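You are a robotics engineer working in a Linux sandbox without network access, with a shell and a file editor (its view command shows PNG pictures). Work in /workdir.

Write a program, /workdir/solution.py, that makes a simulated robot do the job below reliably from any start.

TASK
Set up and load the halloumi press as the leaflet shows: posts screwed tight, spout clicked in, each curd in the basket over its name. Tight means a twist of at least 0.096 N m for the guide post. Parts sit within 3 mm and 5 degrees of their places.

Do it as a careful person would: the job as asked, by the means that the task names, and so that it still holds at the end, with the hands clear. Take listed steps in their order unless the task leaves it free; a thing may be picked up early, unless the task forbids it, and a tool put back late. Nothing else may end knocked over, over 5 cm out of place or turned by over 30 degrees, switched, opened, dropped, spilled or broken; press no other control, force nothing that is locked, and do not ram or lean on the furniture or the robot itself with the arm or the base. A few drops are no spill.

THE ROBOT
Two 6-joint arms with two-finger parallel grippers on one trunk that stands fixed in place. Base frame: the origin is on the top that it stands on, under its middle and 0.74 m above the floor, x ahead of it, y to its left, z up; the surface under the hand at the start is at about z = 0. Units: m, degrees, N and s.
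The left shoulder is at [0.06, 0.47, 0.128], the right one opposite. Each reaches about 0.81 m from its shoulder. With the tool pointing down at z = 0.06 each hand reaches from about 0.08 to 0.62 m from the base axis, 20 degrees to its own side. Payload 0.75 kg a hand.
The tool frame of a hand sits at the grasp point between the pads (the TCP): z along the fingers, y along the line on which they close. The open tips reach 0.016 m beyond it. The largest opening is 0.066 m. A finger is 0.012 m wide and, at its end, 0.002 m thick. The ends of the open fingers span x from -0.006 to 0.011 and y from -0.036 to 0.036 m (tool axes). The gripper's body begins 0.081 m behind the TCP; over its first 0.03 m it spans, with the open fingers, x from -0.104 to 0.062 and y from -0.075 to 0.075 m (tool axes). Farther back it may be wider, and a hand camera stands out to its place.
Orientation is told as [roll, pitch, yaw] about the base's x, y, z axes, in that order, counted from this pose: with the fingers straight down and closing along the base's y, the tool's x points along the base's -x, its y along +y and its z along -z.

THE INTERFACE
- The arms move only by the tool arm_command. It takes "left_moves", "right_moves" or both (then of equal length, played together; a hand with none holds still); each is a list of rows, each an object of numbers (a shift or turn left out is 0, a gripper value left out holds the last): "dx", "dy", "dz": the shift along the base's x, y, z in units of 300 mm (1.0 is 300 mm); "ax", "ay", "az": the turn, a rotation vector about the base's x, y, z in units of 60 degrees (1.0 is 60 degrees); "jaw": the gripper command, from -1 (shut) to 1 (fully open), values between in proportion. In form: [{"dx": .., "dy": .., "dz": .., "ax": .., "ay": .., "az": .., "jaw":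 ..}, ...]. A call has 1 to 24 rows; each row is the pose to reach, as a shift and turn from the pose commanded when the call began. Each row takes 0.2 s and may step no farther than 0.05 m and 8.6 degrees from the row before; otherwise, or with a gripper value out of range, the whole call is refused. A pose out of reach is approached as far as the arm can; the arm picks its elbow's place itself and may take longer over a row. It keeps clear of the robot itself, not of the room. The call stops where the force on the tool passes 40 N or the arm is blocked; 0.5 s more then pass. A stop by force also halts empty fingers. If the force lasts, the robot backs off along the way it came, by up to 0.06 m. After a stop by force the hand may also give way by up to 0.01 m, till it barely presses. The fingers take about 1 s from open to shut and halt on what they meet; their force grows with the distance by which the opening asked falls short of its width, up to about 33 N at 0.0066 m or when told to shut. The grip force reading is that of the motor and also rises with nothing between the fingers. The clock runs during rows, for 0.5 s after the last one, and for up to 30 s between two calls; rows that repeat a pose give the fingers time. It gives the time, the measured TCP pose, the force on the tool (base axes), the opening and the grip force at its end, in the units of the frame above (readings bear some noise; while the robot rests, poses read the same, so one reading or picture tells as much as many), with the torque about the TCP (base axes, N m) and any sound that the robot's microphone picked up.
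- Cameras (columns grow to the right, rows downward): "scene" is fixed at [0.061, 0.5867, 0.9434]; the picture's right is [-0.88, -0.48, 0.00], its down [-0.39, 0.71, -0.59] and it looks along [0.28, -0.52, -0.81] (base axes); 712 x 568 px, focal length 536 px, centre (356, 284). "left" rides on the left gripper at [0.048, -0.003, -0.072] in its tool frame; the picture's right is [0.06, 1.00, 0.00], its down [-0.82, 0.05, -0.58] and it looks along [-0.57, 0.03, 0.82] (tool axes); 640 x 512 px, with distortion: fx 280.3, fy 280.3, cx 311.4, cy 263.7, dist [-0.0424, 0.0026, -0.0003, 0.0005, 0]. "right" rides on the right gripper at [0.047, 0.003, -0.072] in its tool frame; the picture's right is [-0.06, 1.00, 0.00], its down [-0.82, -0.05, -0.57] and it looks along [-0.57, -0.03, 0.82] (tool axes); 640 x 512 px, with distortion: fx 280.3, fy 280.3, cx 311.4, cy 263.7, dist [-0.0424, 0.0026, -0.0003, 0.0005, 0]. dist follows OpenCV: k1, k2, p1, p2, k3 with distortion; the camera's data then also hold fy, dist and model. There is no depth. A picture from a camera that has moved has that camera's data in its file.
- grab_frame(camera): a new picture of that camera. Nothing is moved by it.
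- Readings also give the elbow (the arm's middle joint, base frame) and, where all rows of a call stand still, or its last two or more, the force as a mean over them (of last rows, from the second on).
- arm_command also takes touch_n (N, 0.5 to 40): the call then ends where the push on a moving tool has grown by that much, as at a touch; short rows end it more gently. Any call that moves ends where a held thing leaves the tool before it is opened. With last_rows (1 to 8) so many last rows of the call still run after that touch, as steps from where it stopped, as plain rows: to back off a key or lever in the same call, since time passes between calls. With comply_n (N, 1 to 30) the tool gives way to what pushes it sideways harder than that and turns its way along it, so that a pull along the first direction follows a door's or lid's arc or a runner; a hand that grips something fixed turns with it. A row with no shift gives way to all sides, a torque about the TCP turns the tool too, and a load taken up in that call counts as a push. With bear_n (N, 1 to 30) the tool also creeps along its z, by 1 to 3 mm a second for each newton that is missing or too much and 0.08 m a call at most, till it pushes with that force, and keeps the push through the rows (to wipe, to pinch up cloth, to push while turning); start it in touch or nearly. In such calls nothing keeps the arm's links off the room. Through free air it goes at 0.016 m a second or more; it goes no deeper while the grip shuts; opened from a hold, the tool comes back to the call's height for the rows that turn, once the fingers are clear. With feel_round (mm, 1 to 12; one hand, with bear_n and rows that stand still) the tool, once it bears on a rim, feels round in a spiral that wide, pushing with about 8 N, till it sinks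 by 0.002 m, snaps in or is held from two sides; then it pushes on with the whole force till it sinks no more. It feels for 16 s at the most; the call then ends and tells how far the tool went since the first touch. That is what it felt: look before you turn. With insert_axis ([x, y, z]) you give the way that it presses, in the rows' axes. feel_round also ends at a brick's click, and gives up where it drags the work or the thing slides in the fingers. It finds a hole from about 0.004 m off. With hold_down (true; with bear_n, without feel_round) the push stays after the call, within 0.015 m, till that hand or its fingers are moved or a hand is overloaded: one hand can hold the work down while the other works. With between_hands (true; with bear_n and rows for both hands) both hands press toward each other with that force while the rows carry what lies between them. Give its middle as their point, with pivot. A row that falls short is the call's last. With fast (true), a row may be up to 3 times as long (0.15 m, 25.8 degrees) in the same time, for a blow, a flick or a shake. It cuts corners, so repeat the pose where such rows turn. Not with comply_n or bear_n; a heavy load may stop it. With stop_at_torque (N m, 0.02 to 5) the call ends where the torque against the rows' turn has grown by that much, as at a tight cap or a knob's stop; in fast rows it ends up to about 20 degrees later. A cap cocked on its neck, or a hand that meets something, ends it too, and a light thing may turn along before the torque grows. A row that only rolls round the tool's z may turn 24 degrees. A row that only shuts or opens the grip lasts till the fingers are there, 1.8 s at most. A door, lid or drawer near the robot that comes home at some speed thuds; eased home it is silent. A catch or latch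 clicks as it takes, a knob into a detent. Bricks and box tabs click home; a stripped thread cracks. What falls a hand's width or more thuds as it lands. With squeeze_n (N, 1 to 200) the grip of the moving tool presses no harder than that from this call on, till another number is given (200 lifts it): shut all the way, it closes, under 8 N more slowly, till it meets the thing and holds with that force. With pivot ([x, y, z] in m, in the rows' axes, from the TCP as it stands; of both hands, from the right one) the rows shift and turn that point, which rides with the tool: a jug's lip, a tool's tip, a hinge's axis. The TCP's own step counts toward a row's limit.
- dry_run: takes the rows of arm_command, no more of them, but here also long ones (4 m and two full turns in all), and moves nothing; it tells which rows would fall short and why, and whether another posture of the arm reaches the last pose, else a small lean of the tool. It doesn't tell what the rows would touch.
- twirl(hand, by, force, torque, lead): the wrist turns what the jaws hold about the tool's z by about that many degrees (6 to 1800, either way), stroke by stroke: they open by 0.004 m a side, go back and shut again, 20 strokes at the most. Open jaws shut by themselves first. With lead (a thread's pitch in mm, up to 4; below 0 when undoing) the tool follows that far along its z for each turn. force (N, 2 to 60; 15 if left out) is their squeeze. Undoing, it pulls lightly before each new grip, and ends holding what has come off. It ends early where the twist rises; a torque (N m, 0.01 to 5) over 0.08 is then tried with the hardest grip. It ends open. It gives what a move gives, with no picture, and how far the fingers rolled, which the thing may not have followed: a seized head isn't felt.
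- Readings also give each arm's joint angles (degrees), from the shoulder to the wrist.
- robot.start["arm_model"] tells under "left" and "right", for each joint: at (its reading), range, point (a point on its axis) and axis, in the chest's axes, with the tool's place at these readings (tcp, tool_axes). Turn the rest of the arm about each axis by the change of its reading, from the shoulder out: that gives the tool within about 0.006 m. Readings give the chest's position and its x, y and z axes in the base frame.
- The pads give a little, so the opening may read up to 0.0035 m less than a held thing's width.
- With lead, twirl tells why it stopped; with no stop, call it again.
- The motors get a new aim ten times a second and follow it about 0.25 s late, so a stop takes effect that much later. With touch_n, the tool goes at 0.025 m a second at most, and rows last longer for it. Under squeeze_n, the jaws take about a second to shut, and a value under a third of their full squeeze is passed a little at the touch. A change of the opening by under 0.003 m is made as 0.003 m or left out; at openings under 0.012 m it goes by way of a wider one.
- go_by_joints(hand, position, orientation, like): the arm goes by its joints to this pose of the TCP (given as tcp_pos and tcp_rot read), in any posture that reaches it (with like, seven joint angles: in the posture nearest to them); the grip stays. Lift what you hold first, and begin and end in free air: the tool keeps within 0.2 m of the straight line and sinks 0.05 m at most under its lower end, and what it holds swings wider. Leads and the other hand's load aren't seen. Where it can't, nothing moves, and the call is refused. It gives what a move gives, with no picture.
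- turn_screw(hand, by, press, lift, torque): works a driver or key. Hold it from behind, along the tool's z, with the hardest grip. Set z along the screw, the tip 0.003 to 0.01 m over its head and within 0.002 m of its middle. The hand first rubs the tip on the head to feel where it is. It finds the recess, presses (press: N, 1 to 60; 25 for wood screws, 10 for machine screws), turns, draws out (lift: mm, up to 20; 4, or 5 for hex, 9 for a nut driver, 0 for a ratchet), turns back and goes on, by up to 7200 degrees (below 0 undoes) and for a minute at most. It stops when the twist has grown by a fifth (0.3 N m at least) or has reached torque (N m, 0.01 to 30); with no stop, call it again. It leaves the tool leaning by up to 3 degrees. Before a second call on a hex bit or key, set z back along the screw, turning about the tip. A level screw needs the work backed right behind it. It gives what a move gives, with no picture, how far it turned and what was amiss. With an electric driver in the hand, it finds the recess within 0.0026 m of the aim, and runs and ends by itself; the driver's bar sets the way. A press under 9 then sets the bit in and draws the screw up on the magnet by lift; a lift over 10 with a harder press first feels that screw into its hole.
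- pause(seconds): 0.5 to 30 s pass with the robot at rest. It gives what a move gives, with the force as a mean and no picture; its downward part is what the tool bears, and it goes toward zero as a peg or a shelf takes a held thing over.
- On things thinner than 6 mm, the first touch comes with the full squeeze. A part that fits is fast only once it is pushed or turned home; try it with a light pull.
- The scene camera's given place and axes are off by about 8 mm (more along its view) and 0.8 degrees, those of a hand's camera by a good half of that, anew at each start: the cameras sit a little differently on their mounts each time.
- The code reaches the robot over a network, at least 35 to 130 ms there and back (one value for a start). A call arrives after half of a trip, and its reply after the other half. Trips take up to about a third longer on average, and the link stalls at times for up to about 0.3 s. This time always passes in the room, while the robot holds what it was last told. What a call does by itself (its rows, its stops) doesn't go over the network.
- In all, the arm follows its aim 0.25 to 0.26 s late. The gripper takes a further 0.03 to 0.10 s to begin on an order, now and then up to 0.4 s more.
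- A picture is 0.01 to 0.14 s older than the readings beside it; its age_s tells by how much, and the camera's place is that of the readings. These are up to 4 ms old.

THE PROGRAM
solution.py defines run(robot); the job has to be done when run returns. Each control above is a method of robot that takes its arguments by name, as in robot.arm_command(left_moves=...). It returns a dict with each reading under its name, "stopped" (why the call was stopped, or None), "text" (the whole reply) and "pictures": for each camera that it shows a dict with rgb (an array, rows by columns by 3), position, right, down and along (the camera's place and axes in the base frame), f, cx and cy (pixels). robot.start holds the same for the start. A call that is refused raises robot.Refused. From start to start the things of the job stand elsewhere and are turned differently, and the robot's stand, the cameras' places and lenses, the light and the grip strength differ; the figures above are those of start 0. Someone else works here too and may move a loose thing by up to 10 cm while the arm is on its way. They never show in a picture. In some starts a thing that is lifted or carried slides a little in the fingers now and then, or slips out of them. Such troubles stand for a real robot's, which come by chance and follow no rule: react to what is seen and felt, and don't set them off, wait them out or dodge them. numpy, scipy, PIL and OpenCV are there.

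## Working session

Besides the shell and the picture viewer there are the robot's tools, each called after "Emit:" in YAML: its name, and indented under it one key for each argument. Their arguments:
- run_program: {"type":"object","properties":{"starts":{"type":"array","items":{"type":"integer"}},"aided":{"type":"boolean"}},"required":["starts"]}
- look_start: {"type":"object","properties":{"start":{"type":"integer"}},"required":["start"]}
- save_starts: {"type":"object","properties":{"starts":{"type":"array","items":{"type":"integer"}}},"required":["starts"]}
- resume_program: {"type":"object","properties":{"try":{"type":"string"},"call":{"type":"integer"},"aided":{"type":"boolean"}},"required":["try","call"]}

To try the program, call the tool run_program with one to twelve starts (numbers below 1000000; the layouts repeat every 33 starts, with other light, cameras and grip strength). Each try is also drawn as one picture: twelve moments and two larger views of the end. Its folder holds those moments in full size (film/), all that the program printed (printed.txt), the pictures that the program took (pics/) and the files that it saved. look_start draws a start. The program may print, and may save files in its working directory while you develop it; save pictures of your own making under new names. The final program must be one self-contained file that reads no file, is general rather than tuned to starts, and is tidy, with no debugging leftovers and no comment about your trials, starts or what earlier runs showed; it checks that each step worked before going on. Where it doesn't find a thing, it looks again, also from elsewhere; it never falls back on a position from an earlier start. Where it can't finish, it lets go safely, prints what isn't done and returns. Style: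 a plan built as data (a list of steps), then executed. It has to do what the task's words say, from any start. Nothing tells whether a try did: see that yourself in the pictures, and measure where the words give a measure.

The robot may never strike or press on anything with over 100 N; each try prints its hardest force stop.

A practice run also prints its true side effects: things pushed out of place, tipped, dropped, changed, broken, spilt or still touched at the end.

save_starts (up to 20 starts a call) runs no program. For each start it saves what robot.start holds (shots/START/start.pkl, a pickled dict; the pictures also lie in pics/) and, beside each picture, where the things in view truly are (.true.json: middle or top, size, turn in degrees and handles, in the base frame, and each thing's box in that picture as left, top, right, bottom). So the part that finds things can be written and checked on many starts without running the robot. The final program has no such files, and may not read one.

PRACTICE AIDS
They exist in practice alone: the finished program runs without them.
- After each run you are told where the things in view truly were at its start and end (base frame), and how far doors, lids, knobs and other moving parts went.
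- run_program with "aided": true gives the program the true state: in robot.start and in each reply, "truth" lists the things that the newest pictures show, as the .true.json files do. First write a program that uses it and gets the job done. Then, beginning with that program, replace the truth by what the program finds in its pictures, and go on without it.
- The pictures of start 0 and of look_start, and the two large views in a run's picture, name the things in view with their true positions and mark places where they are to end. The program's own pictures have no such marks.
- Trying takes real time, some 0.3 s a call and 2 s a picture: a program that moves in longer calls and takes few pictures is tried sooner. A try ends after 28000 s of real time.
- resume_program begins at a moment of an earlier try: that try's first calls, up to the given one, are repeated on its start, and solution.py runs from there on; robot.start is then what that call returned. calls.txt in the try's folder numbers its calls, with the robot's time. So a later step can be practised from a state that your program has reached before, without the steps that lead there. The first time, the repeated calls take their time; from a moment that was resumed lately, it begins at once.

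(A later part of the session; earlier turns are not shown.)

```bash
cd /workdir && cat src/g_planning.py
```

```text
# ------------------------------------------------------------------- planning

FROM_ABOVE, ALL_ROUND = range(-32, 57, 8), range(-180, 180, 6)


@dataclass
class Hold:
    """A point of a thing that the pads close on, so far from the fingertips, with the tool headed and tilted in
    one of these ways, and swayed about the thing's x. The fingers come to it open by the gap beyond its width.
    Only a hold that goes all round serves a thing that is tipped over, and only a final one puts it in its place."""
    point: tuple
    width: float
    depth: float
    yaws: tuple = (0,)
    cost: float = 0.0
    gap: float = 22.0
    sway: float = 0.0
    tilts: range = FROM_ABOVE
    final: bool = True


@dataclass
class Handling:
    """Squeeze and weight are in newtons. The gates are the heights over its place, in millimetres, at which
    the thing has to be well aimed, and it may come to rest by the slack above its place. It comes down at a slant
    along its own x, and looks alike in so many turns. Where its place doesn't guide it, the hand has to centre it.
    Its goal follows the part below it by a share of that one's offset. From the height of its plunge it goes down
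    in one stroke, since small steps would shake what it rides on."""
    holds: list
    squeeze: float
    weight: float
    gates: tuple
    slack: float = 2.5
    slant: float = 0.0
    symmetry: int = 24
    guided: bool = True
    follows: float = 0.0
    plunge: float = 0.0


ANY_YAW = tuple(range(0, 360, 15))
FULL_SQUEEZE = 200
HANDLING = {
    "post": Handling([Hold((0, 0, 45), 18, 7, tilts=ALL_ROUND), Hold((0, 0, 75), 18, 7, cost=0.5, tilts=ALL_ROUND),
                      *[Hold((0, 0, z), 18, 5, cost=3, gap=12, tilts=ALL_ROUND, final=z < 100) for z in (32, 65, 100)]],
                     FULL_SQUEEZE, 1.0, (14,), 8, symmetry=48),
    "cup": Handling([Hold((0, 0, 41), 50, 12)], 10, 0.6, (10,)),
    "spout": Handling([Hold((12, 0, 13), 23.6, 5, (0, 180)),
                       *[Hold((12, 0, 13), 23.6, 5, (0, 180), 3, 11, sway, final=not sway) for sway in (0, -10, 10, -20, 20)]],
                      FULL_SQUEEZE, 0.2, (24.5, 9.5), 3.1, 0.11, 1),
    "basket": Handling([Hold((0, 0, 32), 56, 12)], 12, 0.2, (9,), guided=False),
    "curd": Handling([Hold((0, 0, 42.5), 48, 5)], 4, 0.7, (38,), guided=False, follows=0.5),
    "follower": Handling([Hold((0, 0, 23), 17.5, 9)], 20, 0.15, (5,), guided=False, follows=0.5),
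    "beam": Handling([*[Hold((0, y, 12), 36, 7, (90, 270), abs(y) / 30) for y in (-40, -20, 0, 20, 40)],
                      *[Hold((0, y, 38), 12, 14, ANY_YAW, 3) for y in (-PEG_Y, PEG_Y)]],
                     FULL_SQUEEZE, 1.2, (53,), 4.5, symmetry=2),
    "weight": Handling([Hold((0, 0, 22), 50, 12)], FULL_SQUEEZE, 4.0, (44,), 3, follows=1, plunge=33),
}
righting = functools.partial(Hold, tilts=ALL_ROUND, final=False)
RIGHTING_HOLDS = {
    "post": [],
    "cup": [righting((0, 0, 22), 49.5, 10)],
    "spout": [righting((14, 0, 8), 23.6, 4, (0, 180)), *[righting((16, y, 8), 16, 4, (0, 180), sway=90) for y in (-10, 10)]],
    "basket": [righting((0, 0, 18), 54, 10)],
    "curd": [righting((0, 0, 23), 46, 10)],
    "follower": [righting((0, 0, 24), 17.5, 5, gap=38, final=True), righting((0, 0, 4), 47, 8, final=True)],
    "beam": [righting((0, y, 32), 12, 10, (0, 180)) for y in (-PEG_Y, PEG_Y)],
    "weight": [righting((0, 0, 15), 50, 10)],
}
FINGERTIP = np.array([2.5, 0, 16.5]) * MM
LIFT, HOVER, STANDOFF, CRUISING_HEIGHT = 25 * MM, 10 * MM, 58 * MM, 62 * MM
EASY_LOW = np.array([-100, -70, 62, -70, 40, -135]) * DEG
EASY_HIGH = np.array([100, 55, 150, 70, 105, 135]) * DEG
MARGINS = (2, 5, 10, 18, 30)
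FINGER_CROWDING = np.array([np.inf, 5, 1, 0.3, 0.1, 0])
BODY_CROWDING = np.array([np.inf, np.inf, 4, 1.2, 0.3, 0])
FOREARM = np.array([(0, 0, -45), (35, 0, -25), (-35, 0, -25), (0, 35, -25), (0, -35, -25)]) * MM
NO_CARGO = np.zeros((0, 3))
PARKED = (-15, 0.25, 0.3, 0, 0, 0)
WAYS_OUT = np.array([(0, 0, 40), (30, 0, 15), (-30, 0, 15), (0, 30, 15), (0, -30, 15)]) * MM
RISES = np.outer([50, 90, 130, 170, 230], UP) * MM
COST_OF_A_LEG = 4
STROKE_STEP, STROKE_OPENING, STROKE_PINCH = 5, 38 * MM, np.array([0, 0, 7]) * MM


def stance(arm, inward, radius, height, tilt, sway, roll):
    """Joint angles of a pose that is given round the arm's own base, alike for both arms."""
    side = SIDE[arm.hand]
    outward = about_z(-side * inward * DEG)
    axes = outward @ about_x(side * sway * DEG) @ tool_axes(0, tilt * DEG) @ about_z(side * roll * DEG)
    return backward(arm.shoulder, pose(arm.shoulder * [1, 1, 0] + outward @ [radius, 0, height], axes))


def strain(q):
    """0 for an easy posture, more toward the joints' limits, and endless beyond them."""
    share = np.maximum((EASY_LOW - q) / (EASY_LOW - JOINT_LOW), (q - EASY_HIGH) / (JOINT_HIGH - EASY_HIGH)).clip(0)
    return np.where(share < 1, 3 * share ** 2, np.inf).sum(-1)


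def standoff(T):
    return shifted(T, STANDOFF * unit(UP - T[..., :3, 2]))


def hand_points(opening):
    """The skin of the fingers and that of the rest of the gripper, in the tool's axes."""
    fingers = np.vstack([shape.skin + [0, side * opening / 2, 0] for side, shape in FINGERS.items()])
    blade = fingers[:, 2] > -40 * MM
    return fingers[blade], np.vstack([fingers[~blade][::3], GRIPPER_BODY.skin])


class Relief:
    """Height maps of all that stands on the table, each widened by one of the margins."""
    CORNER, SIZE = np.array([-0.15, -1.0]), np.array([1050, 2000])

    def __init__(self, things):
        skin = np.vstack([FIXTURES.skin, *[apply(thing.pose, thing.shape.skin) for thing in things]])
        heights = np.zeros(self.SIZE, np.int16)
        np.maximum.at(heights.reshape(-1), self.cells(skin), np.rint(skin[:, 2] / MM).astype(np.int16))
        heights[int((TABLE_TOP[1, 0] - self.CORNER[0]) / MM):] = 2000
        self.layers = []
        for margin, step in zip(MARGINS, np.diff([0, *MARGINS])):
            heights = cv2.dilate(heights, cv2.getStructuringElement(cv2.MORPH_ELLIPSE, (2 * step + 1,) * 2))
            self.layers.append(heights.reshape(-1) + margin // 2)

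    def cells(self, points):
        x, y = [((points[..., i] - self.CORNER[i]) / MM).astype(int).clip(0, self.SIZE[i] - 1) for i in (0, 1)]
        return x * self.SIZE[1] + y

    def room(self, points):
        """How many of the margins each set of points keeps."""
        cells, heights = self.cells(points), points[..., 2] / MM
        row, column = np.nonzero(heights < self.layers[-1][cells])
        kept = sum(heights[row, column] >= layer[cells[row, column]] for layer in self.layers)
        room = np.full(len(points), len(MARGINS))
        np.minimum.at(room, row, kept)
        return room

    def crowding(self, arm, q, opening, cargo=NO_CARGO):
        """The cost of how near each posture brings the arm and its cargo to anything."""
        T, joints, _ = forward(arm.shoulder, q)
        fingers, body = hand_points(opening)
        forearm = np.linspace(joints[:, 2], joints[:, 4], 12, axis=1)[:, :, None] + FOREARM
        body = np.concatenate([apply(T, body), forearm.reshape(len(q), -1, 3)], 1)
        return FINGER_CROWDING[self.room(apply(T, np.vstack([fingers, cargo])))] + BODY_CROWDING[self.room(body)]

    def add_crowding(self, costs, arm, q, opening):
        """Adds to the costs that are finite the crowding of their postures, and their nearness to shunned ones."""
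        for shunned in arm.shunned:
            costs += 8 * (1 - np.abs(q - shunned).max(1) / (15 * DEG)).clip(0)
        finite = np.flatnonzero(np.isfinite(costs))
        for batch in np.split(finite, range(100, len(finite), 100)) if len(finite) else ():
            costs[batch] += self.crowding(arm, q[batch], opening)


@dataclass
class Grasp:
    """The tool's pose in the thing's frame, and the point of the tool at which the pads touch."""
    tool: np.ndarray
    pinch: np.ndarray
    opening: float
    hold: Hold


@functools.cache
def grasps_of(kind, tipped):
    """For each of the kind's holds, the grasps in which only the pads touch it."""
    skin, groups = cKDTree(SHAPES[kind].skin), []

    def gaps(tool, opening):
        return np.array([skin.query(apply(tool, part), distance_upper_bound=0.01)[0].min() for part in hand_points(opening)])

    for hold in HANDLING[kind].holds + RIGHTING_HOLDS[kind] * tipped:
        pinch, opening, grasps = FINGERTIP - hold.depth * MM * UP, min((hold.width + hold.gap) * MM, WIDEST), []
        for yaw, tilt in itertools.product(hold.yaws, hold.tilts):
            tool = pose(np.array(hold.point) * MM, about_x(hold.sway * DEG) @ tool_axes(yaw * DEG, tilt * DEG)) @ pose(-pinch)
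            if all((gaps(tool, width) > [2 * MM, 7 * MM]).all() for width in (opening, min(opening, (hold.width + 22) * MM))):
                grasps.append(Grasp(tool, pinch, opening, hold))
        groups.append(grasps)
    return [grasps for grasps in groups if grasps]


def grasp_costs(arm, kind, groups, T, relief, rise):
    """For each of these grasps of a thing at T: its cost, and the turn about the thing's own axis that it is best made with."""
    count, costs = HANDLING[kind].symmetry, []
    spins = pose(rotation=about_z(np.arange(count) * 2 * np.pi / count))
    for grasps in groups:
        hold = grasps[0].hold
        tools = (T @ spins @ np.array([grasp.tool for grasp in grasps])[:, None]).reshape(-1, 4, 4)
        q = backward(arm.shoulder, np.stack([tools, shifted(tools, rise * UP), standoff(tools)]))
        cost = strain(q).max(0) + (lean(-tools) / (40 * DEG)) ** 2 + (tools[:, 2, 1] / 0.25) ** 2 + hold.cost / 2
        cost[(np.ptp(q, axis=0).max(1) > 60 * DEG) | (cost > 15) | (Thing(kind, T).tipped and hold.tilts != ALL_ROUND)] = np.inf
        relief.add_crowding(cost, arm, q[0], grasps[0].opening)
        costs.append(cost.reshape(len(grasps), count))
    costs = np.vstack(costs)
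    return costs.min(1), spins[costs.argmin(1)]


@dataclass
class Leg:
    """One carry: the arm takes the thing with this grasp and sets it down at the target."""
    arm: Arm
    grasp: Grasp
    target: np.ndarray
    final: bool
    cost: float


def free_spots(thing, relief, most=36):
    """Poses at which the thing may be set down on the way, with the most room round it. An upright one stays so."""
    kind = thing.kind
    rests = [pose(rotation=about_z(yaw)) @ rest for rest in (RESTS[kind] if thing.tipped else [pose()])
             for yaw in yaws_of(45 if Thing(kind, rest).turns else 360)]
    rests = [shifted(rest, -apply(rest, SHAPES[kind].centre) * [1, 1, 0]) for rest in rests]
    grid = np.stack(np.meshgrid(np.arange(0.06, 0.7, 0.015), np.arange(-0.5, 0.5, 0.015), [0.0]), -1).reshape(-1, 3)
    awkward = np.abs(grid[:, 1]) + 0.5 * np.abs(grid[:, 0] - 0.2)
    spots = []
    for rest in rests:
        outline = apply(rest, SHAPES[kind].skin[::1 + len(SHAPES[kind].skin) // 200]) * [1, 1, 0]
        cost = BODY_CROWDING[relief.room(grid[:, None] + outline + 15 * MM * UP)] + 4 * awkward
        cost[relief.room(grid[:, None] + outline + 4 * MM * UP) < 2] = np.inf
        for _ in range(max(most // len(rests), 8)):
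            if np.isfinite(cost.min()):
                spots.append(shifted(rest, grid[cost.argmin()]))
                cost[norm(grid - grid[cost.argmin()]) < 0.06] = np.inf
    return spots


def first_leg(arms, thing, goal, relief, spots=()):
    """The first carry of the cheapest way to the goal, straight or over some of the spots."""
    kind, poses, groups = thing.kind, [goal, thing.pose, *spots], grasps_of(thing.kind, thing.tipped)
    grasps = [(arm, grasp) for arm in arms for group in groups for grasp in group]
    rises = [HANDLING[kind].gates[0] * MM + HOVER] + [LIFT] * (len(poses) - 1)
    costs, spins = zip(*[map(np.concatenate, zip(*[grasp_costs(arm, kind, groups, T, relief, rise) for arm in arms]))
                         for T, rise in zip(poses, rises)])
    costs = np.array(costs)
    costs[0, [not grasp.hold.final for _, grasp in grasps]] = np.inf
    legs = np.array([(cost + costs).min(1) for cost in costs])
    total, towards = sparse.csgraph.dijkstra(legs + COST_OF_A_LEG, indices=0, return_predecessors=True)
    if not np.isfinite(total[1]):
        return Leg(None, None, None, False, np.inf)
    stop = towards[1]
    best = (costs[1] + costs[stop]).argmin()
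    arm, grasp = grasps[best]
    return Leg(arm, replace(grasp, tool=spins[1][best] @ grasp.tool),
               poses[stop] @ spins[stop][best] @ inverse(spins[1][best]), stop == 0, total[1])


def ways_down(leg, spots, relief):
    """Carries that take the leg's thing, as it now lies in the fingers, to one of the spots; the cheapest first."""
    legs, grasp = [], replace(leg.grasp, tool=inverse(leg.arm.held))
    for spot in spots:
        (cost,), (spin,) = grasp_costs(leg.arm, leg.arm.cargo.kind, [[grasp]], spot, relief, LIFT)
        legs += [replace(leg, target=spot @ spin, final=False, cost=cost)] * bool(np.isfinite(cost))
    return sorted(legs, key=lambda way: way.cost)


def best_stroke(arms, axis, relief):
    """The arm, the tool's poses round the upright post and their pinch, for the best clockwise stroke."""
    options, steps = [], len(yaws_of(STROKE_STEP))
    spins = pose(rotation=about_z(-yaws_of(STROKE_STEP)))
    for arm, height, tilt in itertools.product(arms, (60, 85, 105), range(-60, 61, 10)):
        stroke = spins @ pose(height * MM * UP, tool_axes(0, tilt * DEG)) @ pose(-STROKE_PINCH)
        q = backward(arm.shoulder, axis @ stroke)
        cost = strain(q) + (tilt / 50) ** 2 + abs(height - 85) / 100
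        cost += 0.2 * strain(backward(arm.shoulder, standoff(axis @ stroke)))
        cost[np.abs(q - np.roll(q, 1, 0)).max(1) > 3 * STROKE_STEP * DEG] = np.inf
        relief.add_crowding(cost, arm, q, STROKE_OPENING)
        for sweep in (40, 60, 80, 100, 120, 160, 200, 240):
            windows = (np.arange(steps)[:, None] + np.arange(sweep // STROKE_STEP + 1)) % steps
            worst = cost[windows].max(1)
            options.append((worst.min() + 400 / sweep, arm, stroke[windows[worst.argmin()]]))
    cost, arm, stroke = min(options, key=lambda option: option[0])
    if not np.isfinite(cost):
        raise Trouble("no hand can turn the post")
    return arm, stroke


def route(arm, goal, relief):
    """Stretches of joint angles that lead from the arm's posture to the goal, clear of everything, with a load kept low.
    A goal that can't be reached is shunned."""
    ends, parked, cargo = np.array([arm.q, goal]), stance(arm, *PARKED), arm.cargo_skin
    tools = arm.tool_at(ends)
    raised = np.array([*[shifted(tools, shift) for shift in (*WAYS_OUT, *RISES)], standoff(tools)])
    stops = [*backward(arm.shoulder, raised, np.minimum(ends[:, 2], 45 * DEG)), [np.r_[q[0], parked[1:5], q[5]] for q in ends]]
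    stops = np.vstack([ends, np.vstack(stops).clip(JOINT_LOW, JOINT_HIGH)])
    lengths = np.abs((stops[:, None] - stops) * [1, 1, 1, 0.5, 0.5, 0.3]).max(2)
    costs, paths = lengths + 0.15, {}
    ways_out = [{0, 2 + 2 * i} for i in range(len(WAYS_OUT))]
    while True:
        total, towards = sparse.csgraph.dijkstra(costs, indices=1, return_predecessors=True)
        if not np.isfinite(total[0]):
            arm.shunned.append(goal)
            raise Trouble(f"the {arm.hand} arm has no clear way")
        chain = [0]
        while chain[-1] != 1:
            chain.append(towards[chain[-1]])
        links = list(zip(chain, chain[1:]))
        if all(link in paths for link in links):
            return [paths[link] for link in links]
        for a, b in set(links) - set(paths):
            paths[a, b] = np.linspace(stops[a], stops[b], 4 + int(lengths[a, b] / (1.2 * DEG)))
            paths[b, a] = paths[a, b][::-1]
            tools = arm.tool_at(paths[a, b])
            heights = apply(tools[1:], np.vstack([FINGERTIP, cargo]))[..., 2].min(1)
            skimming = 20 * norm(np.diff(tools[:, :2, 3], axis=0)) @ (heights < CRUISING_HEIGHT)
            soaring = 60 * np.mean(heights ** 2) * lengths[a, b] * bool(arm.cargo)
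            crowding = relief.crowding(arm, paths[a, b][1:-1], arm.opening, cargo)
            crowding = crowding.clip(0, 30 if {a, b} in ways_out else np.inf).sum()
            costs[a, b] = costs[b, a] = costs[a, b] + skimming + soaring + crowding


def viewpoints(arms, points, relief, count, distance, facing=UP):
    """Arms and postures from which the points are seen, from that side and in several directions."""
    rng, middle, options = np.random.default_rng(0), points.mean(0), []
    for arm in arms if count else ():
        yaw, tilt, roll, down, aside, reach = rng.uniform([-180, 0, -180, 2, -25, 0.8], [180, 70, 180, 20, 25, 1.4], (4000, 6)).T
        axes = tool_axes(yaw * DEG, tilt * DEG) @ about_z(roll * DEG)
        sight = axes @ about_y(-down * DEG) @ about_x(aside * DEG) @ UP
        eyes = middle - sight * distance * reach[:, None]
        q = backward(arm.shoulder, pose(eyes - axes @ arm.mount[:3, 3], axes))
        cost = strain(q) + 2 * reach + 0.5 / (-sight @ facing).clip(1e-3) ** 2 + (aside / 30) ** 2
        best = cost.argsort()[:300]
        q, sight, eyes, cost = q[best], sight[best], eyes[best], cost[best]
        rays = points + (eyes[:, None] - points) * np.linspace(0.08, 1, 40)[:, None, None, None]
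        cost += 10 * (rays[..., 2] / MM < relief.layers[0][relief.cells(rays)]).any(0).mean(1)
        relief.add_crowding(cost, arm, q, WIDEST)
        options += zip(cost, [arm] * len(q), q, sight)
    chosen = []
    for _ in range(count):
        def cost_of(option):
            return option[0] + sum(4 * max(0, 1 - norm(option[3] - other[3]) / 0.6) for other in chosen)
        chosen.append(min(options, key=cost_of))
    return sorted([(arm, q) for cost, arm, q, _ in chosen if np.isfinite(cost)], key=lambda option: option[0].hand)
```

```bash
cd /workdir && sed -n 1,420p src/h_workshop.py
```

```text
# -------------------------------------------------------------------- looking

SURVEY = [(-15, 0.26, 0.28, -8, 0, 25), (-15, 0.40, 0.26, 8, -20, -20), (0, 0.47, 0.24, 10, 0, 0),
          (20, 0.46, 0.25, 8, 18, 25), (17, 0.37, 0.27, 0, 0, -60), (17, 0.24, 0.32, 0, 22, 0),
          (45, 0.25, 0.28, -12, 0, -25), (49, 0.38, 0.29, 12, -22, 15), (45, 0.52, 0.28, 24, 0, -15),
          (70, 0.47, 0.26, 10, 15, 0), (75, 0.38, 0.25, -5, 0, 60), (85, 0.27, 0.29, -5, -18, 0)]
PATCHES = np.array([(x, y, 0.03) for x in (0.15, 0.4, 0.65) for y in (-0.5, -0.25, 0, 0.25, 0.5)])
PATCH = np.array([(x, y, 0) for x in (-0.1, 0, 0.1) for y in (-0.1, 0, 0.1)])
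NEARBY = dict(x=5, y=5, z=3, yaw=4)
ASKEW = dict(x=4, y=4, z=4, roll=5, pitch=5, yaw=2)
PERCHED = dict(x=7, y=7, z=7, roll=12, pitch=12, yaw=4)
FIT_DOUBT = dict(x=1.5, y=1.5, z=1.5, roll=0.5, pitch=0.5, yaw=1.5)


class Table:
    """The two arms, and what their cameras have shown of the things on the table."""

    def __init__(self, robot):
        self.arms, self.things, self.names = [Arm(robot, hand) for hand in HANDS], [], {}

    def all_of(self, kind):
        return [thing for thing in self.things if thing.kind == kind]

    def others(self, thing):
        return [other for other in self.things if other is not thing and not other.lost]

    def loose_beside(self, thing, within):
        """The loose parts that come so near to the thing, as seen from above; the nearest first."""
        skin = cKDTree(thing.marks[:, :2])
        gaps = {other: skin.query(other.marks[:, :2])[0].min() for other in self.others(thing)
                if other.kind in HANDLING and not other.placed}
        return sorted((other for other in gaps if gaps[other] < within), key=gaps.get)

    def relief(self, without=None):
        return Relief([thing for thing in self.things if thing is not without])

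    @property
    def board(self):
        return self.all_of("board")[0]

    def go(self, arm, goal):
        for path in route(arm, goal, self.relief(arm.cargo)):
            arm.follow(path)

    def park(self, arm):
        if np.abs(arm.q - stance(arm, *PARKED)).max() > 8 * DEG:
            self.go(arm, stance(arm, *PARKED))

    def travel(self, arm, goal):
        """Parks the other arm and takes this one to these joint angles."""
        self.park(self.arms[arm is self.arms[0]])
        self.go(arm, goal)

    def look_at(self, points, count, distance, facing=UP):
        """Pictures of the points from up to so many sides."""
        views = []
        for arm, q in viewpoints(self.arms, points, self.relief(), count, distance, facing):
            with contextlib.suppress(Trouble):
                self.travel(arm, q)
                if arm.jaw < WIDEST:
                    arm.grip(WIDEST)
                views.append(arm.look())
        if not views:
            raise Trouble("no hand can get a look")
        return views

    def look_over(self, swing):
        """Pictures of the whole table from above, taken with the waists swung so many degrees inward."""
        views = []
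        for arm in self.arms:
            arm.follow(np.linspace(arm.q, stance(arm, *PARKED)))
        for arm in self.arms:
            for inward, *place in SURVEY:
                arm.follow(np.linspace(arm.q, stance(arm, inward + swing, *place)))
                views.append(arm.look())
            arm.follow(np.linspace(arm.q, stance(arm, *PARKED)))
        return views

    def level(self, views):
        """Sets the arms' height by the board, whose edges tell it better than the grain of the table does."""
        with contextlib.suppress(Trouble):
            self.move_board(self.board_shift(nearest_views(views, self.board.centre, 8), x=4, y=4, z=5))
        error = self.board.pose[2, 3] * UP
        self.move_board(pose(-error))
        for arm in self.arms:
            arm.shoulder = arm.shoulder - error
        for view in views:
            view.locate()

    def survey(self):
        """Calibrates the arms by pictures of the table and finds all the things."""
        views = []
        for swing in (0, -9):
            views += self.look_over(swing)
            if calibrate(self.arms, views) < 0.6:
                for arm in self.arms:
                    learn_table_tint(arm, [view for view in views if view.arm is arm])
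                self.things = find_things(views, dict.fromkeys(SCENERY, 1), [])
                if self.all_of("board") and self.all_of("leaflet"):
                    break
        else:
            raise Defeat("the board and the leaflet can't be made out")
        self.level(views)
        self.things += find_things(views, {kind: LOOKS[kind].count for kind in HANDLING}, self.things)
        for kind in HANDLING:
            for _ in range(LOOKS[kind].count - len(self.all_of(kind))):
                self.things.append(Thing(kind, self.board.pose, lost=True))
                self.find_again(self.things[-1])
        self.locate_board()

    def read_name_pair(self, pair, count):
        """Reads two names on the board's front by the colour of their letters."""
        patches = {y: name_patch(self.board, y) for y in pair}
        points = np.vstack([patch[::12, ::20].reshape(-1, 3) for patch in patches.values()])
        front, bodies = -self.board.pose[:3, 0], [(thing.shape, thing.pose) for thing in self.others(None)]
        views = self.look_at(points, count, 0.16, front)
        for y, patch in patches.items():
            inks = [redness_of_ink(patch, view) for view in views if view.shows(patch)[1].all()
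                    and view.hidden(patch[::6, ::6].reshape(-1, 3) + front * MM, bodies).mean() < 0.15]
            if inks:
                self.names[y] = "chilli" if np.mean(inks) > 0.25 else "mint" if np.mean(inks) < -0.2 else "plain"

    def read_names(self):
        """Reads the names, and looks again at them and at the curds till the two agree."""
        curds = self.all_of("curd")
        for count in (1, 3, 5):
            for pair in (RING_Y[:2], RING_Y[2:]):
                self.read_name_pair(pair, count)
            for curd in curds if count > 1 else ():
                curd.flavour = flavour_of(curd, self.look_at(curd.marks, count - 1, 0.16), self.others(curd))
            if sorted(self.names.values()) == sorted(curd.flavour for curd in curds):
                return
        raise Defeat("the names don't match the curds that are seen")

    def find_again(self, thing):
        """Looks for a lost thing round its last place and then all over the table, and closely at what seems to be it.
        Loose things beside it, which it may have knocked, are checked too."""
        last, best, others = replace(thing), (None, 0.5, []), self.others(thing)
        for middle in [last.centre, *PATCHES[norm(PATCHES - last.centre).argsort()]]:
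            with contextlib.suppress(Trouble):
                hint, merit = find_stray(last, self.look_at(middle + PATCH, 6, 0.24), others, middle, 0.2)
                if merit > 0.35:
                    thing.pose = hint.pose
                    views = self.look_at(hint.marks, 4, 0.15 + 0.5 * hint.shape.radius)
                    fit = find_stray(thing, views, others, hint.centre, hint.shape.radius + 0.04)
                    best = max(best, (*fit, views), key=lambda option: option[1])
            found, merit, views = best
            thing.pose = (found or last).pose
            if merit > 0.64:
                break
        if not found:
            raise Defeat(f"a {thing.kind} isn't found")
        thing.lost, thing.placed = False, last.placed and bool(norm(found.centre - last.centre) < 15 * MM)
        for other in self.loose_beside(thing, 30 * MM):
            other.lost = not self.refit(other, views, [NEARBY])

    def find_the_lost(self):
        """Looks for all lost things, and then for those that were missed beside them."""
        for thing in self.things + self.things:
            if thing.lost:
                self.find_again(thing)

    def refit(self, thing, views, plays, least=0.5):
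        """Fits the thing anew within those plays, if it then has at least that merit. Tells whether it has."""
        others = self.others(thing)
        frame = dict(axes=about_z(heading(thing.pose)), pivot=thing.pose[:3, :3] @ thing.shape.centre)
        doubt, *plays = [spread_of(**play | dict(yaw=play["yaw"] * thing.turns), **frame)
                         for play in ({name: FIT_DOUBT[name] for name in plays[0]}, *plays)]
        T, found = best_fit(thing.shape, thing.pose, views, doubt, plays, others)
        if merit_of(Thing(thing.kind, T), found, views, others) < least:
            return False
        thing.pose = T
        return True

    def board_shift(self, views, without=None, **play):
        """How far from its known pose these pictures show the board, with the parts on it."""
        board, play = self.board, play or dict(x=5, y=5, z=3)
        parts = [board] + [thing for thing in self.others(without) if thing.placed]
        pivot = np.mean([view.tool[:3, 3] for view in views], 0) - board.pose[:3, 3]
        T, found = best_fit(Assembly(parts), board.pose, views, spread_of(1.5, 1.5, 1.5, 0.1, 0.1, 0.3, pivot=pivot),
                            [spread_of(**play, pivot=pivot)], [thing for thing in self.others(None) if thing not in parts])
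        if found < 0.45:
            raise Trouble("the board isn't where it was")
        return T @ inverse(board.pose)

    def move_board(self, shift):
        """Moves the board's pose, and those of the parts on it, by the shift. The board stays level."""
        before, moved = self.board.pose, shift @ self.board.pose
        self.board.pose = pose(moved[:3, 3], about_z(heading(moved)))
        for thing in self.things:
            if thing.placed:
                thing.pose = self.board.pose @ inverse(before) @ thing.pose

    def locate_board(self):
        """Looks at the board from end to end, for it may have been pushed; in need, from farther off."""
        views = []
        for y in (STUD_Y, -STUD_Y):
            points = np.array([(x, y * share, DECK + 5) for x in (FRONT, -FRONT) for share in (0, 0.5, 1.1)]) * MM
            views += self.look_at(apply(self.board.pose, points), 1, 0.2)
        try:
            self.move_board(self.board_shift(views, x=20, y=20, yaw=6))
        except Trouble:
            views += self.look_at(self.board.centre + PATCH, 4, 0.3)
            for found in find_things(views, {"board": 1}, []):
                self.move_board(found.pose @ inverse(self.board.pose))
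        self.move_board(self.board_shift(views, x=3, y=3, z=2, yaw=1))


# ------------------------------------------------------------------- handling

SLIDES = [dict(x=4, z=4, pitch=10), dict(x=5, y=2, z=5, roll=5, pitch=10, yaw=5), dict(x=14, z=14, pitch=30)]
DODGES = np.array([(0, 0, 0), (0, 0, 0), (0, 1, 0), (0, -1, 0), (1.5, 0, 0), (-1.5, 0, 0)]) * MM
TIGHT = 0.096
MOST_TURNING = 9 * 360
HARDEST_PRESS = 50


class Hands(Table):
    """What the hands do with the things.

    While fingers are round a thing, busy holds their arm and the opening that frees it.
    While a thing is off its support, carried holds its leg and a copy of it as it stood.
    """

    def __init__(self, robot):
        super().__init__(robot)
        self.busy, self.carried = None, None

    def fit_in_hand(self, leg, view):
        """Finds how the held thing lies in the fingers, where it may have slid."""
        arm, thing = leg.arm, leg.arm.cargo
        frame = dict(axes=arm.tool[:3, :3], pivot=apply(arm.tool, leg.grasp.pinch) - thing.pose[:3, 3])
        T, found = best_fit(thing.shape, thing.pose, [view], spread_of(1, 0.5, 1, 0.3, 0.4, 0.3, **frame),
                            [spread_of(**slide, **frame) for slide in SLIDES], self.others(thing))
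        if found > 0.55:
            thing.pose = T
            arm.hold(thing)
        if not arm.holding or (leg.final and found <= 0.55):
            arm.balk(f"the {thing.kind} isn't seen in its fingers")

    def sight(self, arm, thing):
        """Checks from where the hand is that the thing is still there, and corrects its pose."""
        thing.lost = not self.refit(thing, [arm.look()], [NEARBY], 0.35 if thing.placed else 0.5)
        if thing.lost:
            raise Trouble(f"the {thing.kind} isn't where it was")
        return thing.pose

    def approach(self, arm, T, opening):
        self.travel(arm, backward(arm.shoulder, standoff(T)))
        arm.grip(opening, squeeze_n=FULL_SQUEEZE)

    def close_on(self, arm, thing, width):
        arm.grip(0, squeeze_n=HANDLING[thing.kind].squeeze)
        thing.lost = not -3.5 * MM < arm.opening - width < 2 * MM
        if thing.lost:
            raise Trouble(f"the fingers didn't close on the {thing.kind}")

    def take(self, thing, leg):
        arm, grasp, handling = leg.arm, leg.grasp, HANDLING[thing.kind]
        self.approach(arm, thing.pose @ grasp.tool, grasp.opening)
        T = self.sight(arm, thing) @ grasp.tool
        near = nudged(T, 0.42 * twist_between(T, standoff(T)))
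        self.busy = arm, grasp.opening
        arm.glide(near, 0.5)
        arm.settle(near, grasp.pinch)
        T = self.sight(arm, thing) @ grasp.tool
        arm.glide(shifted(T, 1.5 * MM * UP), 0.25)
        arm.settle(T, grasp.pinch, MM)
        self.close_on(arm, thing, grasp.hold.width * MM)
        self.carried = leg, replace(thing)
        arm.hold(thing)
        arm.held[1, 3] -= apply(arm.held @ grasp.tool, grasp.pinch)[1]
        rise = handling.gates[0] * MM + HOVER if thing.placed else LIFT
        arm.load, arm.clicked, thing.placed = handling.weight, False, False
        arm.glide(shifted(arm.tool, rise * UP), 0.3)
        self.fit_in_hand(leg, arm.look())

    def lower(self, arm, seat, way, foot, end, arc):
        """Lowers the tool in small, well centred steps till it is so far above the seat, or is held up. Gives its height."""
        handling = HANDLING[arm.cargo.kind]
        height = aim = -arm.miss(seat, foot)[2]
        while height > end + 0.7 * MM:
            if aim > end and height < handling.plunge * MM:
                aim = end - MM
                arm.glide(shifted(seat, aim * way), 0.15, free=False)
            else:
                aim = max(aim - 4 * MM, end) if aim > end else aim - 2 * MM
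                for _ in range(3 if aim > end else 1):
                    arm.inch(shifted(seat, aim * way), foot, arc, free=False)
                    if norm(arm.miss(shifted(seat, aim * way), foot)[:2]) < 0.9 * MM:
                        break
            before, height = height, -arm.miss(seat, foot)[2]
            lag = 4.5 + 0.6 * handling.weight * (height > handling.slack * MM) + 3.5 * (before - height > 0.8 * MM)
            if height - aim > lag * MM:
                break
        return height

    def aim(self, leg):
        """Looks at the held thing and the board at once. Gives the target as this arm has to take it."""
        view = leg.arm.look()
        self.fit_in_hand(leg, view)
        try:
            return self.board_shift([view]) @ leg.target if leg.final else leg.target
        except Trouble as reason:
            leg.arm.balk(str(reason))

    def descend(self, leg, target, gates, way):
        """Takes the held thing down through the gates to the target. Tells whether it got there."""
        arm, handling = leg.arm, HANDLING[leg.arm.cargo.kind]
        seat, foot, arc = target @ inverse(arm.held), arm.held[:3, 3], min(1.2 * DEG, 1.2 * MM / arm.cargo.shape.radius)
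        for gate, end in zip(gates, [*gates[1:], 0]):
            arm.settle(shifted(seat, gate * way), foot, (0.6 if leg.final else 2) * MM, arc)
            height = self.lower(arm, seat, way, foot, end, arc)
            if height > end + (handling.slack if leg.final else 12) * MM:
                arm.glide(shifted(seat, (gates[0] + HOVER) * way), 0.25)
                return False
        if leg.final and not handling.guided:
            arm.settle(shifted(seat, (max(height, 0) + 0.5 * MM) * way), foot, 0.7 * MM, arc)
        return True

    def bring(self, leg):
        """Carries the held thing to its target and lowers it there; where it is held up, a little to one side."""
        arm, kind = leg.arm, leg.arm.cargo.kind
        gates = np.array(HANDLING[kind].gates if leg.final else [6]) * MM
        way = UP + HANDLING[kind].slant * leg.target[:3, 0]
        self.travel(arm, backward(arm.shoulder, shifted(leg.target, (gates[0] + HOVER) * way) @ inverse(arm.held)))
        if not any(self.descend(leg, self.aim(leg) @ pose(aside), gates, way) for aside in DODGES):
            raise Trouble(f"the {kind} doesn't go down into its place")

    def let_go(self):
        """Opens the fingers and draws the hand back, by the first way that is within its reach."""
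        arm, opening = self.busy
        arm.load, arm.cargo, self.carried = 0.0, None, None
        arm.relax()
        arm.grip(opening)
        self.busy = None
        for shift in ((standoff(arm.tool) - arm.tool)[:3, 3], -STANDOFF * arm.tool[:3, 2], 0.4 * STANDOFF * UP):
            if arm.line(arm.tool, shifted(arm.tool, shift)) is not None:
                return arm.glide(shifted(arm.tool, shift), 0.3)

    def set_down(self, leg, origin):
        """Lifts the held thing clear and sets it down on the table: where it was taken, or else on a free spot."""
        arm, relief = leg.arm, self.relief(leg.arm.cargo)
        if not np.isfinite(relief.crowding(arm, arm.q[None], arm.opening, arm.cargo_skin)):
            with contextlib.suppress(Trouble):
                arm.glide(shifted(arm.tool, (HANDLING[origin.kind].gates[0] * MM + HOVER) * UP), 0.25)
        home = [origin.pose] * (not origin.placed)
        ways = ways_down(leg, home, relief) + ways_down(leg, free_spots(origin, relief), relief)[:2]
        for way in ways + [replace(leg, target=spot, final=False) for spot in home]:
            with contextlib.suppress(Trouble):
                if arm.holding:
                    return self.bring(way)
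        raise Trouble(f"the {origin.kind} can't be set down")

    def free_hands(self):
        """Sets down what is held and draws the hand back. What has slipped out is to be looked for under it."""
        if self.carried:
            leg, origin = self.carried
            if leg.arm.holding:
                self.set_down(leg, origin)
            else:
                thing, below = leg.arm.cargo, leg.arm.tool[:3, 3] * [1, 1, 0]
                ends = [end for end in (origin, replace(origin, pose=leg.target, placed=leg.final))
                        if norm((end.centre - below)[:2]) < 0.06]
                end = (*ends, Thing(thing.kind, shifted(LOOKS[thing.kind].rest, below)))[0]
                thing.pose, thing.placed, thing.lost = end.pose, end.placed, True
        if self.busy:
            self.let_go()

    def make_room(self, thing):
        """Sets the nearest loose part that a hand can take on a free spot, away from the thing."""
        for other in self.loose_beside(thing, 90 * MM):
            relief = self.relief(other)
            for spot in free_spots(other, self.relief()):
                if norm(spot[:3, 3] - thing.centre) > other.shape.radius + thing.shape.radius + 0.09:
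                    leg = replace(first_leg(self.arms, other, spot, relief), final=False)
                    if leg.arm:
                        self.take(other, leg)
                        self.bring(leg)
                        return self.let_go()
        raise Trouble(f"no hand can bring the {thing.kind} to its place")

    def carry_to(self, thing, goal, click):
        """Takes the thing to the goal on the board, by way of other spots where no one grasp serves."""
        for _ in range(6):
            relief = self.relief(thing)
            leg = first_leg(self.arms, thing, goal, relief)
            if leg.cost > 3 * COST_OF_A_LEG:
                leg = first_leg(self.arms, thing, goal, relief, free_spots(thing, relief))
            if leg.arm is None:
                self.make_room(thing)
                continue
            self.take(thing, leg)
            self.bring(leg)
            if leg.final and click:
                leg.arm.press(HARDEST_PRESS)
                if not leg.arm.clicked:
                    raise Trouble(f"the {thing.kind} doesn't click in")
            thing.placed = leg.final
            if leg.final:
                return
            self.let_go()
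        raise Trouble(f"the {thing.kind} gets no nearer to its place")

    def rehearse(self, arm, post, stroke, stretches):
        """Makes the stroke with open fingers. Gives it so corrected that the post keeps its place
        between them, and for each stretch the twist that is no more than the joints' friction."""
        arm.settle(shifted(stroke[0], self.sight(arm, post)[:3, 3]), STROKE_PINCH)
        seen, idle = [self.sight(arm, post)[:3, 3]], []
        path = backward(arm.shoulder, shifted(stroke, seen[0]))
        for stretch in stretches:
            arm.drive(path[stretch], relax=False)
            idle.append(arm.twist)
            seen.append(self.sight(arm, post)[:3, 3])
        arm.follow(path[::-1])
        drift = np.polynomial.polynomial.polyfit([0] + [stretch[-1] for stretch in stretches], seen, 2)
        drift = np.polynomial.polynomial.polyval(np.arange(len(stroke)), drift).T
        return shifted(stroke, drift - drift[0]), idle
```

```bash
cd /workdir && sed -n 420,620p src/h_workshop.py
```

```text
        return shifted(stroke, drift - drift[0]), idle

    def screw(self, post):
        """Turns the post on its stud, stroke by stroke, till it keeps resisting with more than the twist that is asked."""
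        arm, stroke = best_stroke(self.arms, pose(post.pose[:3, 3]), self.relief(post))
        sweep, resisted = (len(stroke) - 1) * STROKE_STEP, []
        stretches = np.array_split(np.arange(1, len(stroke)), max(round(sweep / 35), 2))
        self.approach(arm, shifted(stroke[0], post.pose[:3, 3]), STROKE_OPENING)
        self.busy = arm, STROKE_OPENING
        stroke, idle = self.rehearse(arm, post, stroke, stretches)
        for _ in range(MOST_TURNING // sweep):
            before, tools = post.centre, shifted(stroke, self.sight(arm, post)[:3, 3])
            if norm((post.centre - before)[:2]) > 4 * MM:
                arm.balk("its strokes drag the board along")
            path = backward(arm.shoulder, tools)
            arm.settle(tools[0], STROKE_PINCH)
            self.close_on(arm, post, POST_WIDTH * MM)
            for stretch, friction in zip(stretches, idle):
                arm.drive(path[stretch], free=False, relax=False)
                resisted.append(arm.twist - friction > TIGHT)
                if sum(resisted[-4:]) >= 3:
                    return
            arm.grip(STROKE_OPENING)
            arm.follow(path[::-1])
        raise Trouble("the post doesn't get tight")

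    def stand_down(self):
        """Lets go of what is held and parks both arms, as far as that can be done."""
        for action in (self.free_hands, self.free_hands, *[functools.partial(self.park, arm) for arm in self.arms]):
            with contextlib.suppress(Trouble):
                action()


# ------------------------------------------------------------------- the steps

ALLOWED_SHIFT, ALLOWED_TURN = 3 * MM, 5 * DEG
SHARES = (0.65, 0.7, 0.8, 0.9, 0.95, 1, 1, 1, 1, 1)


@dataclass(frozen=True)
class Step:
    """A part, its seat and heading on the board in millimetres and degrees, how it is made fast there,
    and the steps whose parts it covers."""
    kind: str
    seat: tuple
    yaw: float = 0.0
    fastening: str = ""
    covers: tuple = ()

    def __str__(self):
        return f"the {self.kind} at {self.seat[1]:+.0f} mm along the board"

    def place(self, board):
        return board.pose @ pose(np.array(self.seat) * MM, about_z(self.yaw * DEG))


def misfit(thing, place):
    """How far the thing is from the place, as a share of what the task allows.
    A shift down into its support is likely an error of sight, and counts for less."""
    miss = inverse(place) @ thing.pose
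    shift = apply(miss, thing.shape.centre) - thing.shape.centre
    shift[2] *= 1 if shift[2] > 0 else 0.5
    return max(norm(shift) / ALLOWED_SHIFT, max(lean(miss), np.arcsin(abs(miss[1, 0])) * thing.turns) / ALLOWED_TURN)


class Workshop(Hands):
    """Does the steps and checks them."""

    def __init__(self, robot):
        super().__init__(robot)
        self.parts, self.seated = {}, set()

    def choose(self, step):
        """The part that suits the step and is the easiest to bring."""
        flavour = self.names[step.seat[1]] if step.kind == "curd" else ""
        loose = [thing for thing in self.all_of(step.kind) if thing not in self.parts.values() and thing.flavour == flavour]
        goal = step.place(self.board)
        return min(loose, key=lambda thing: (first_leg(self.arms, thing, goal, self.relief(thing)).cost,
                                             abs(thing.centre[1])))

    def goal(self, step):
        """The step's place, shifted along with the part that it goes on."""
        place = step.place(self.board)
        for below in step.covers:
            offset = self.parts[below].centre - replace(self.parts[below], pose=below.place(self.board)).centre
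            place = shifted(place, HANDLING[step.kind].follows * offset * [1, 1, 0])
        return place

    def tighten(self, step):
        """Screws the post down. That may walk the board, which is looked at anew."""
        post = self.parts[step]
        try:
            self.screw(post)
        finally:
            walk, post.pose = (post.pose - step.place(self.board))[:3, 3], step.place(self.board)
            self.move_board(pose(walk * [1, 1, 0]))
        self.seated.add(step)
        self.let_go()
        self.locate_board()

    def measure(self, step, count):
        """The misfit of the step's part, against the board, in pictures from so many sides."""
        thing = self.parts[step]
        views = self.look_at(replace(thing, pose=step.place(self.board)).marks, count, 0.16)
        self.move_board(self.board_shift(views, thing))
        for view in views:
            view.stand_at(inverse(self.board_shift([view], thing)) @ view.tool)
        thing.pose = step.place(self.board)
        thing.lost = not self.refit(thing, views, [ASKEW, PERCHED])
        return np.inf if thing.lost else misfit(thing, step.place(self.board))

    def fit(self, step, share):
        """Places and fastens the step's part unless that is done, and checks it: one that stands free
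        to this share of what is allowed, since the parts that follow may still shift it."""
        self.find_the_lost()
        thing = self.parts[step] = self.parts.get(step) or self.choose(step)
        for below in step.covers if not thing.placed else ():
            self.complete(below, SHARES[3:])
        if not thing.placed or not (step in self.seated or step.fastening == "screw"):
            self.seated.discard(step)
            self.carry_to(thing, self.goal(step), step.fastening == "click")
            if step.fastening != "screw":
                self.seated.add(step)
            self.let_go()
        if step not in self.seated:
            self.tighten(step)
        if all(self.measure(step, count) > max(share, HANDLING[step.kind].guided) for count in (2, 4)):
            if not step.fastening:
                self.seated.discard(step)
            raise Trouble(f"the {thing.kind} doesn't sit in its place")

    def complete(self, step, shares=SHARES):
        """Does the step. After trouble it frees the hands, looks at the board anew and tries again."""
        trouble = None
        for share in shares:
            try:
                if trouble:
                    self.free_hands()
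                    self.locate_board()
                return self.fit(step, share)
            except Trouble as reason:
                trouble = reason
        raise Defeat(trouble)


# ------------------------------------------------------------------- the plan

def layer(kind, height, below=None):
    """A step for each of the board's rings, each one covering that of the layer below."""
    return [Step(kind, (0, y, height), covers=(below[i],) if below else ()) for i, y in enumerate(RING_Y)]


BEAM_SEAT = DECK + BASKET_FLOOR + CURD_HEIGHT + FOLLOWER_HEIGHT
BASKETS = layer("basket", DECK)
CURDS = layer("curd", DECK + BASKET_FLOOR, BASKETS)
FOLLOWERS = layer("follower", DECK + BASKET_FLOOR + CURD_HEIGHT, CURDS)
BEAM = Step("beam", (0, 0, BEAM_SEAT), covers=tuple(FOLLOWERS))
PLAN = [
    *[Step("post", (0, y, DECK), fastening="screw") for y in (STUD_Y, -STUD_Y)],
    Step("cup", CUP_SEAT),
    Step("spout", CRADLE_SEAT, 180, "click"),
    *BASKETS,
    *CURDS,
    *FOLLOWERS,
    BEAM,
    *[Step("weight", (0, y, BEAM_SEAT + BEAM_TOP), covers=(BEAM,)) for y in (PEG_Y, -PEG_Y)],
]


def run(robot):
    shop, left = Workshop(robot), list(PLAN)
    try:
        shop.survey()
        shop.read_names()
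        while left:
            shop.complete(left[0])
            left.pop(0)
    except (Trouble, Defeat) as reason:
        print(f"Stopped, for {reason}. Not done: {'; '.join(map(str, left))}.")
    finally:
        shop.stand_down()
```

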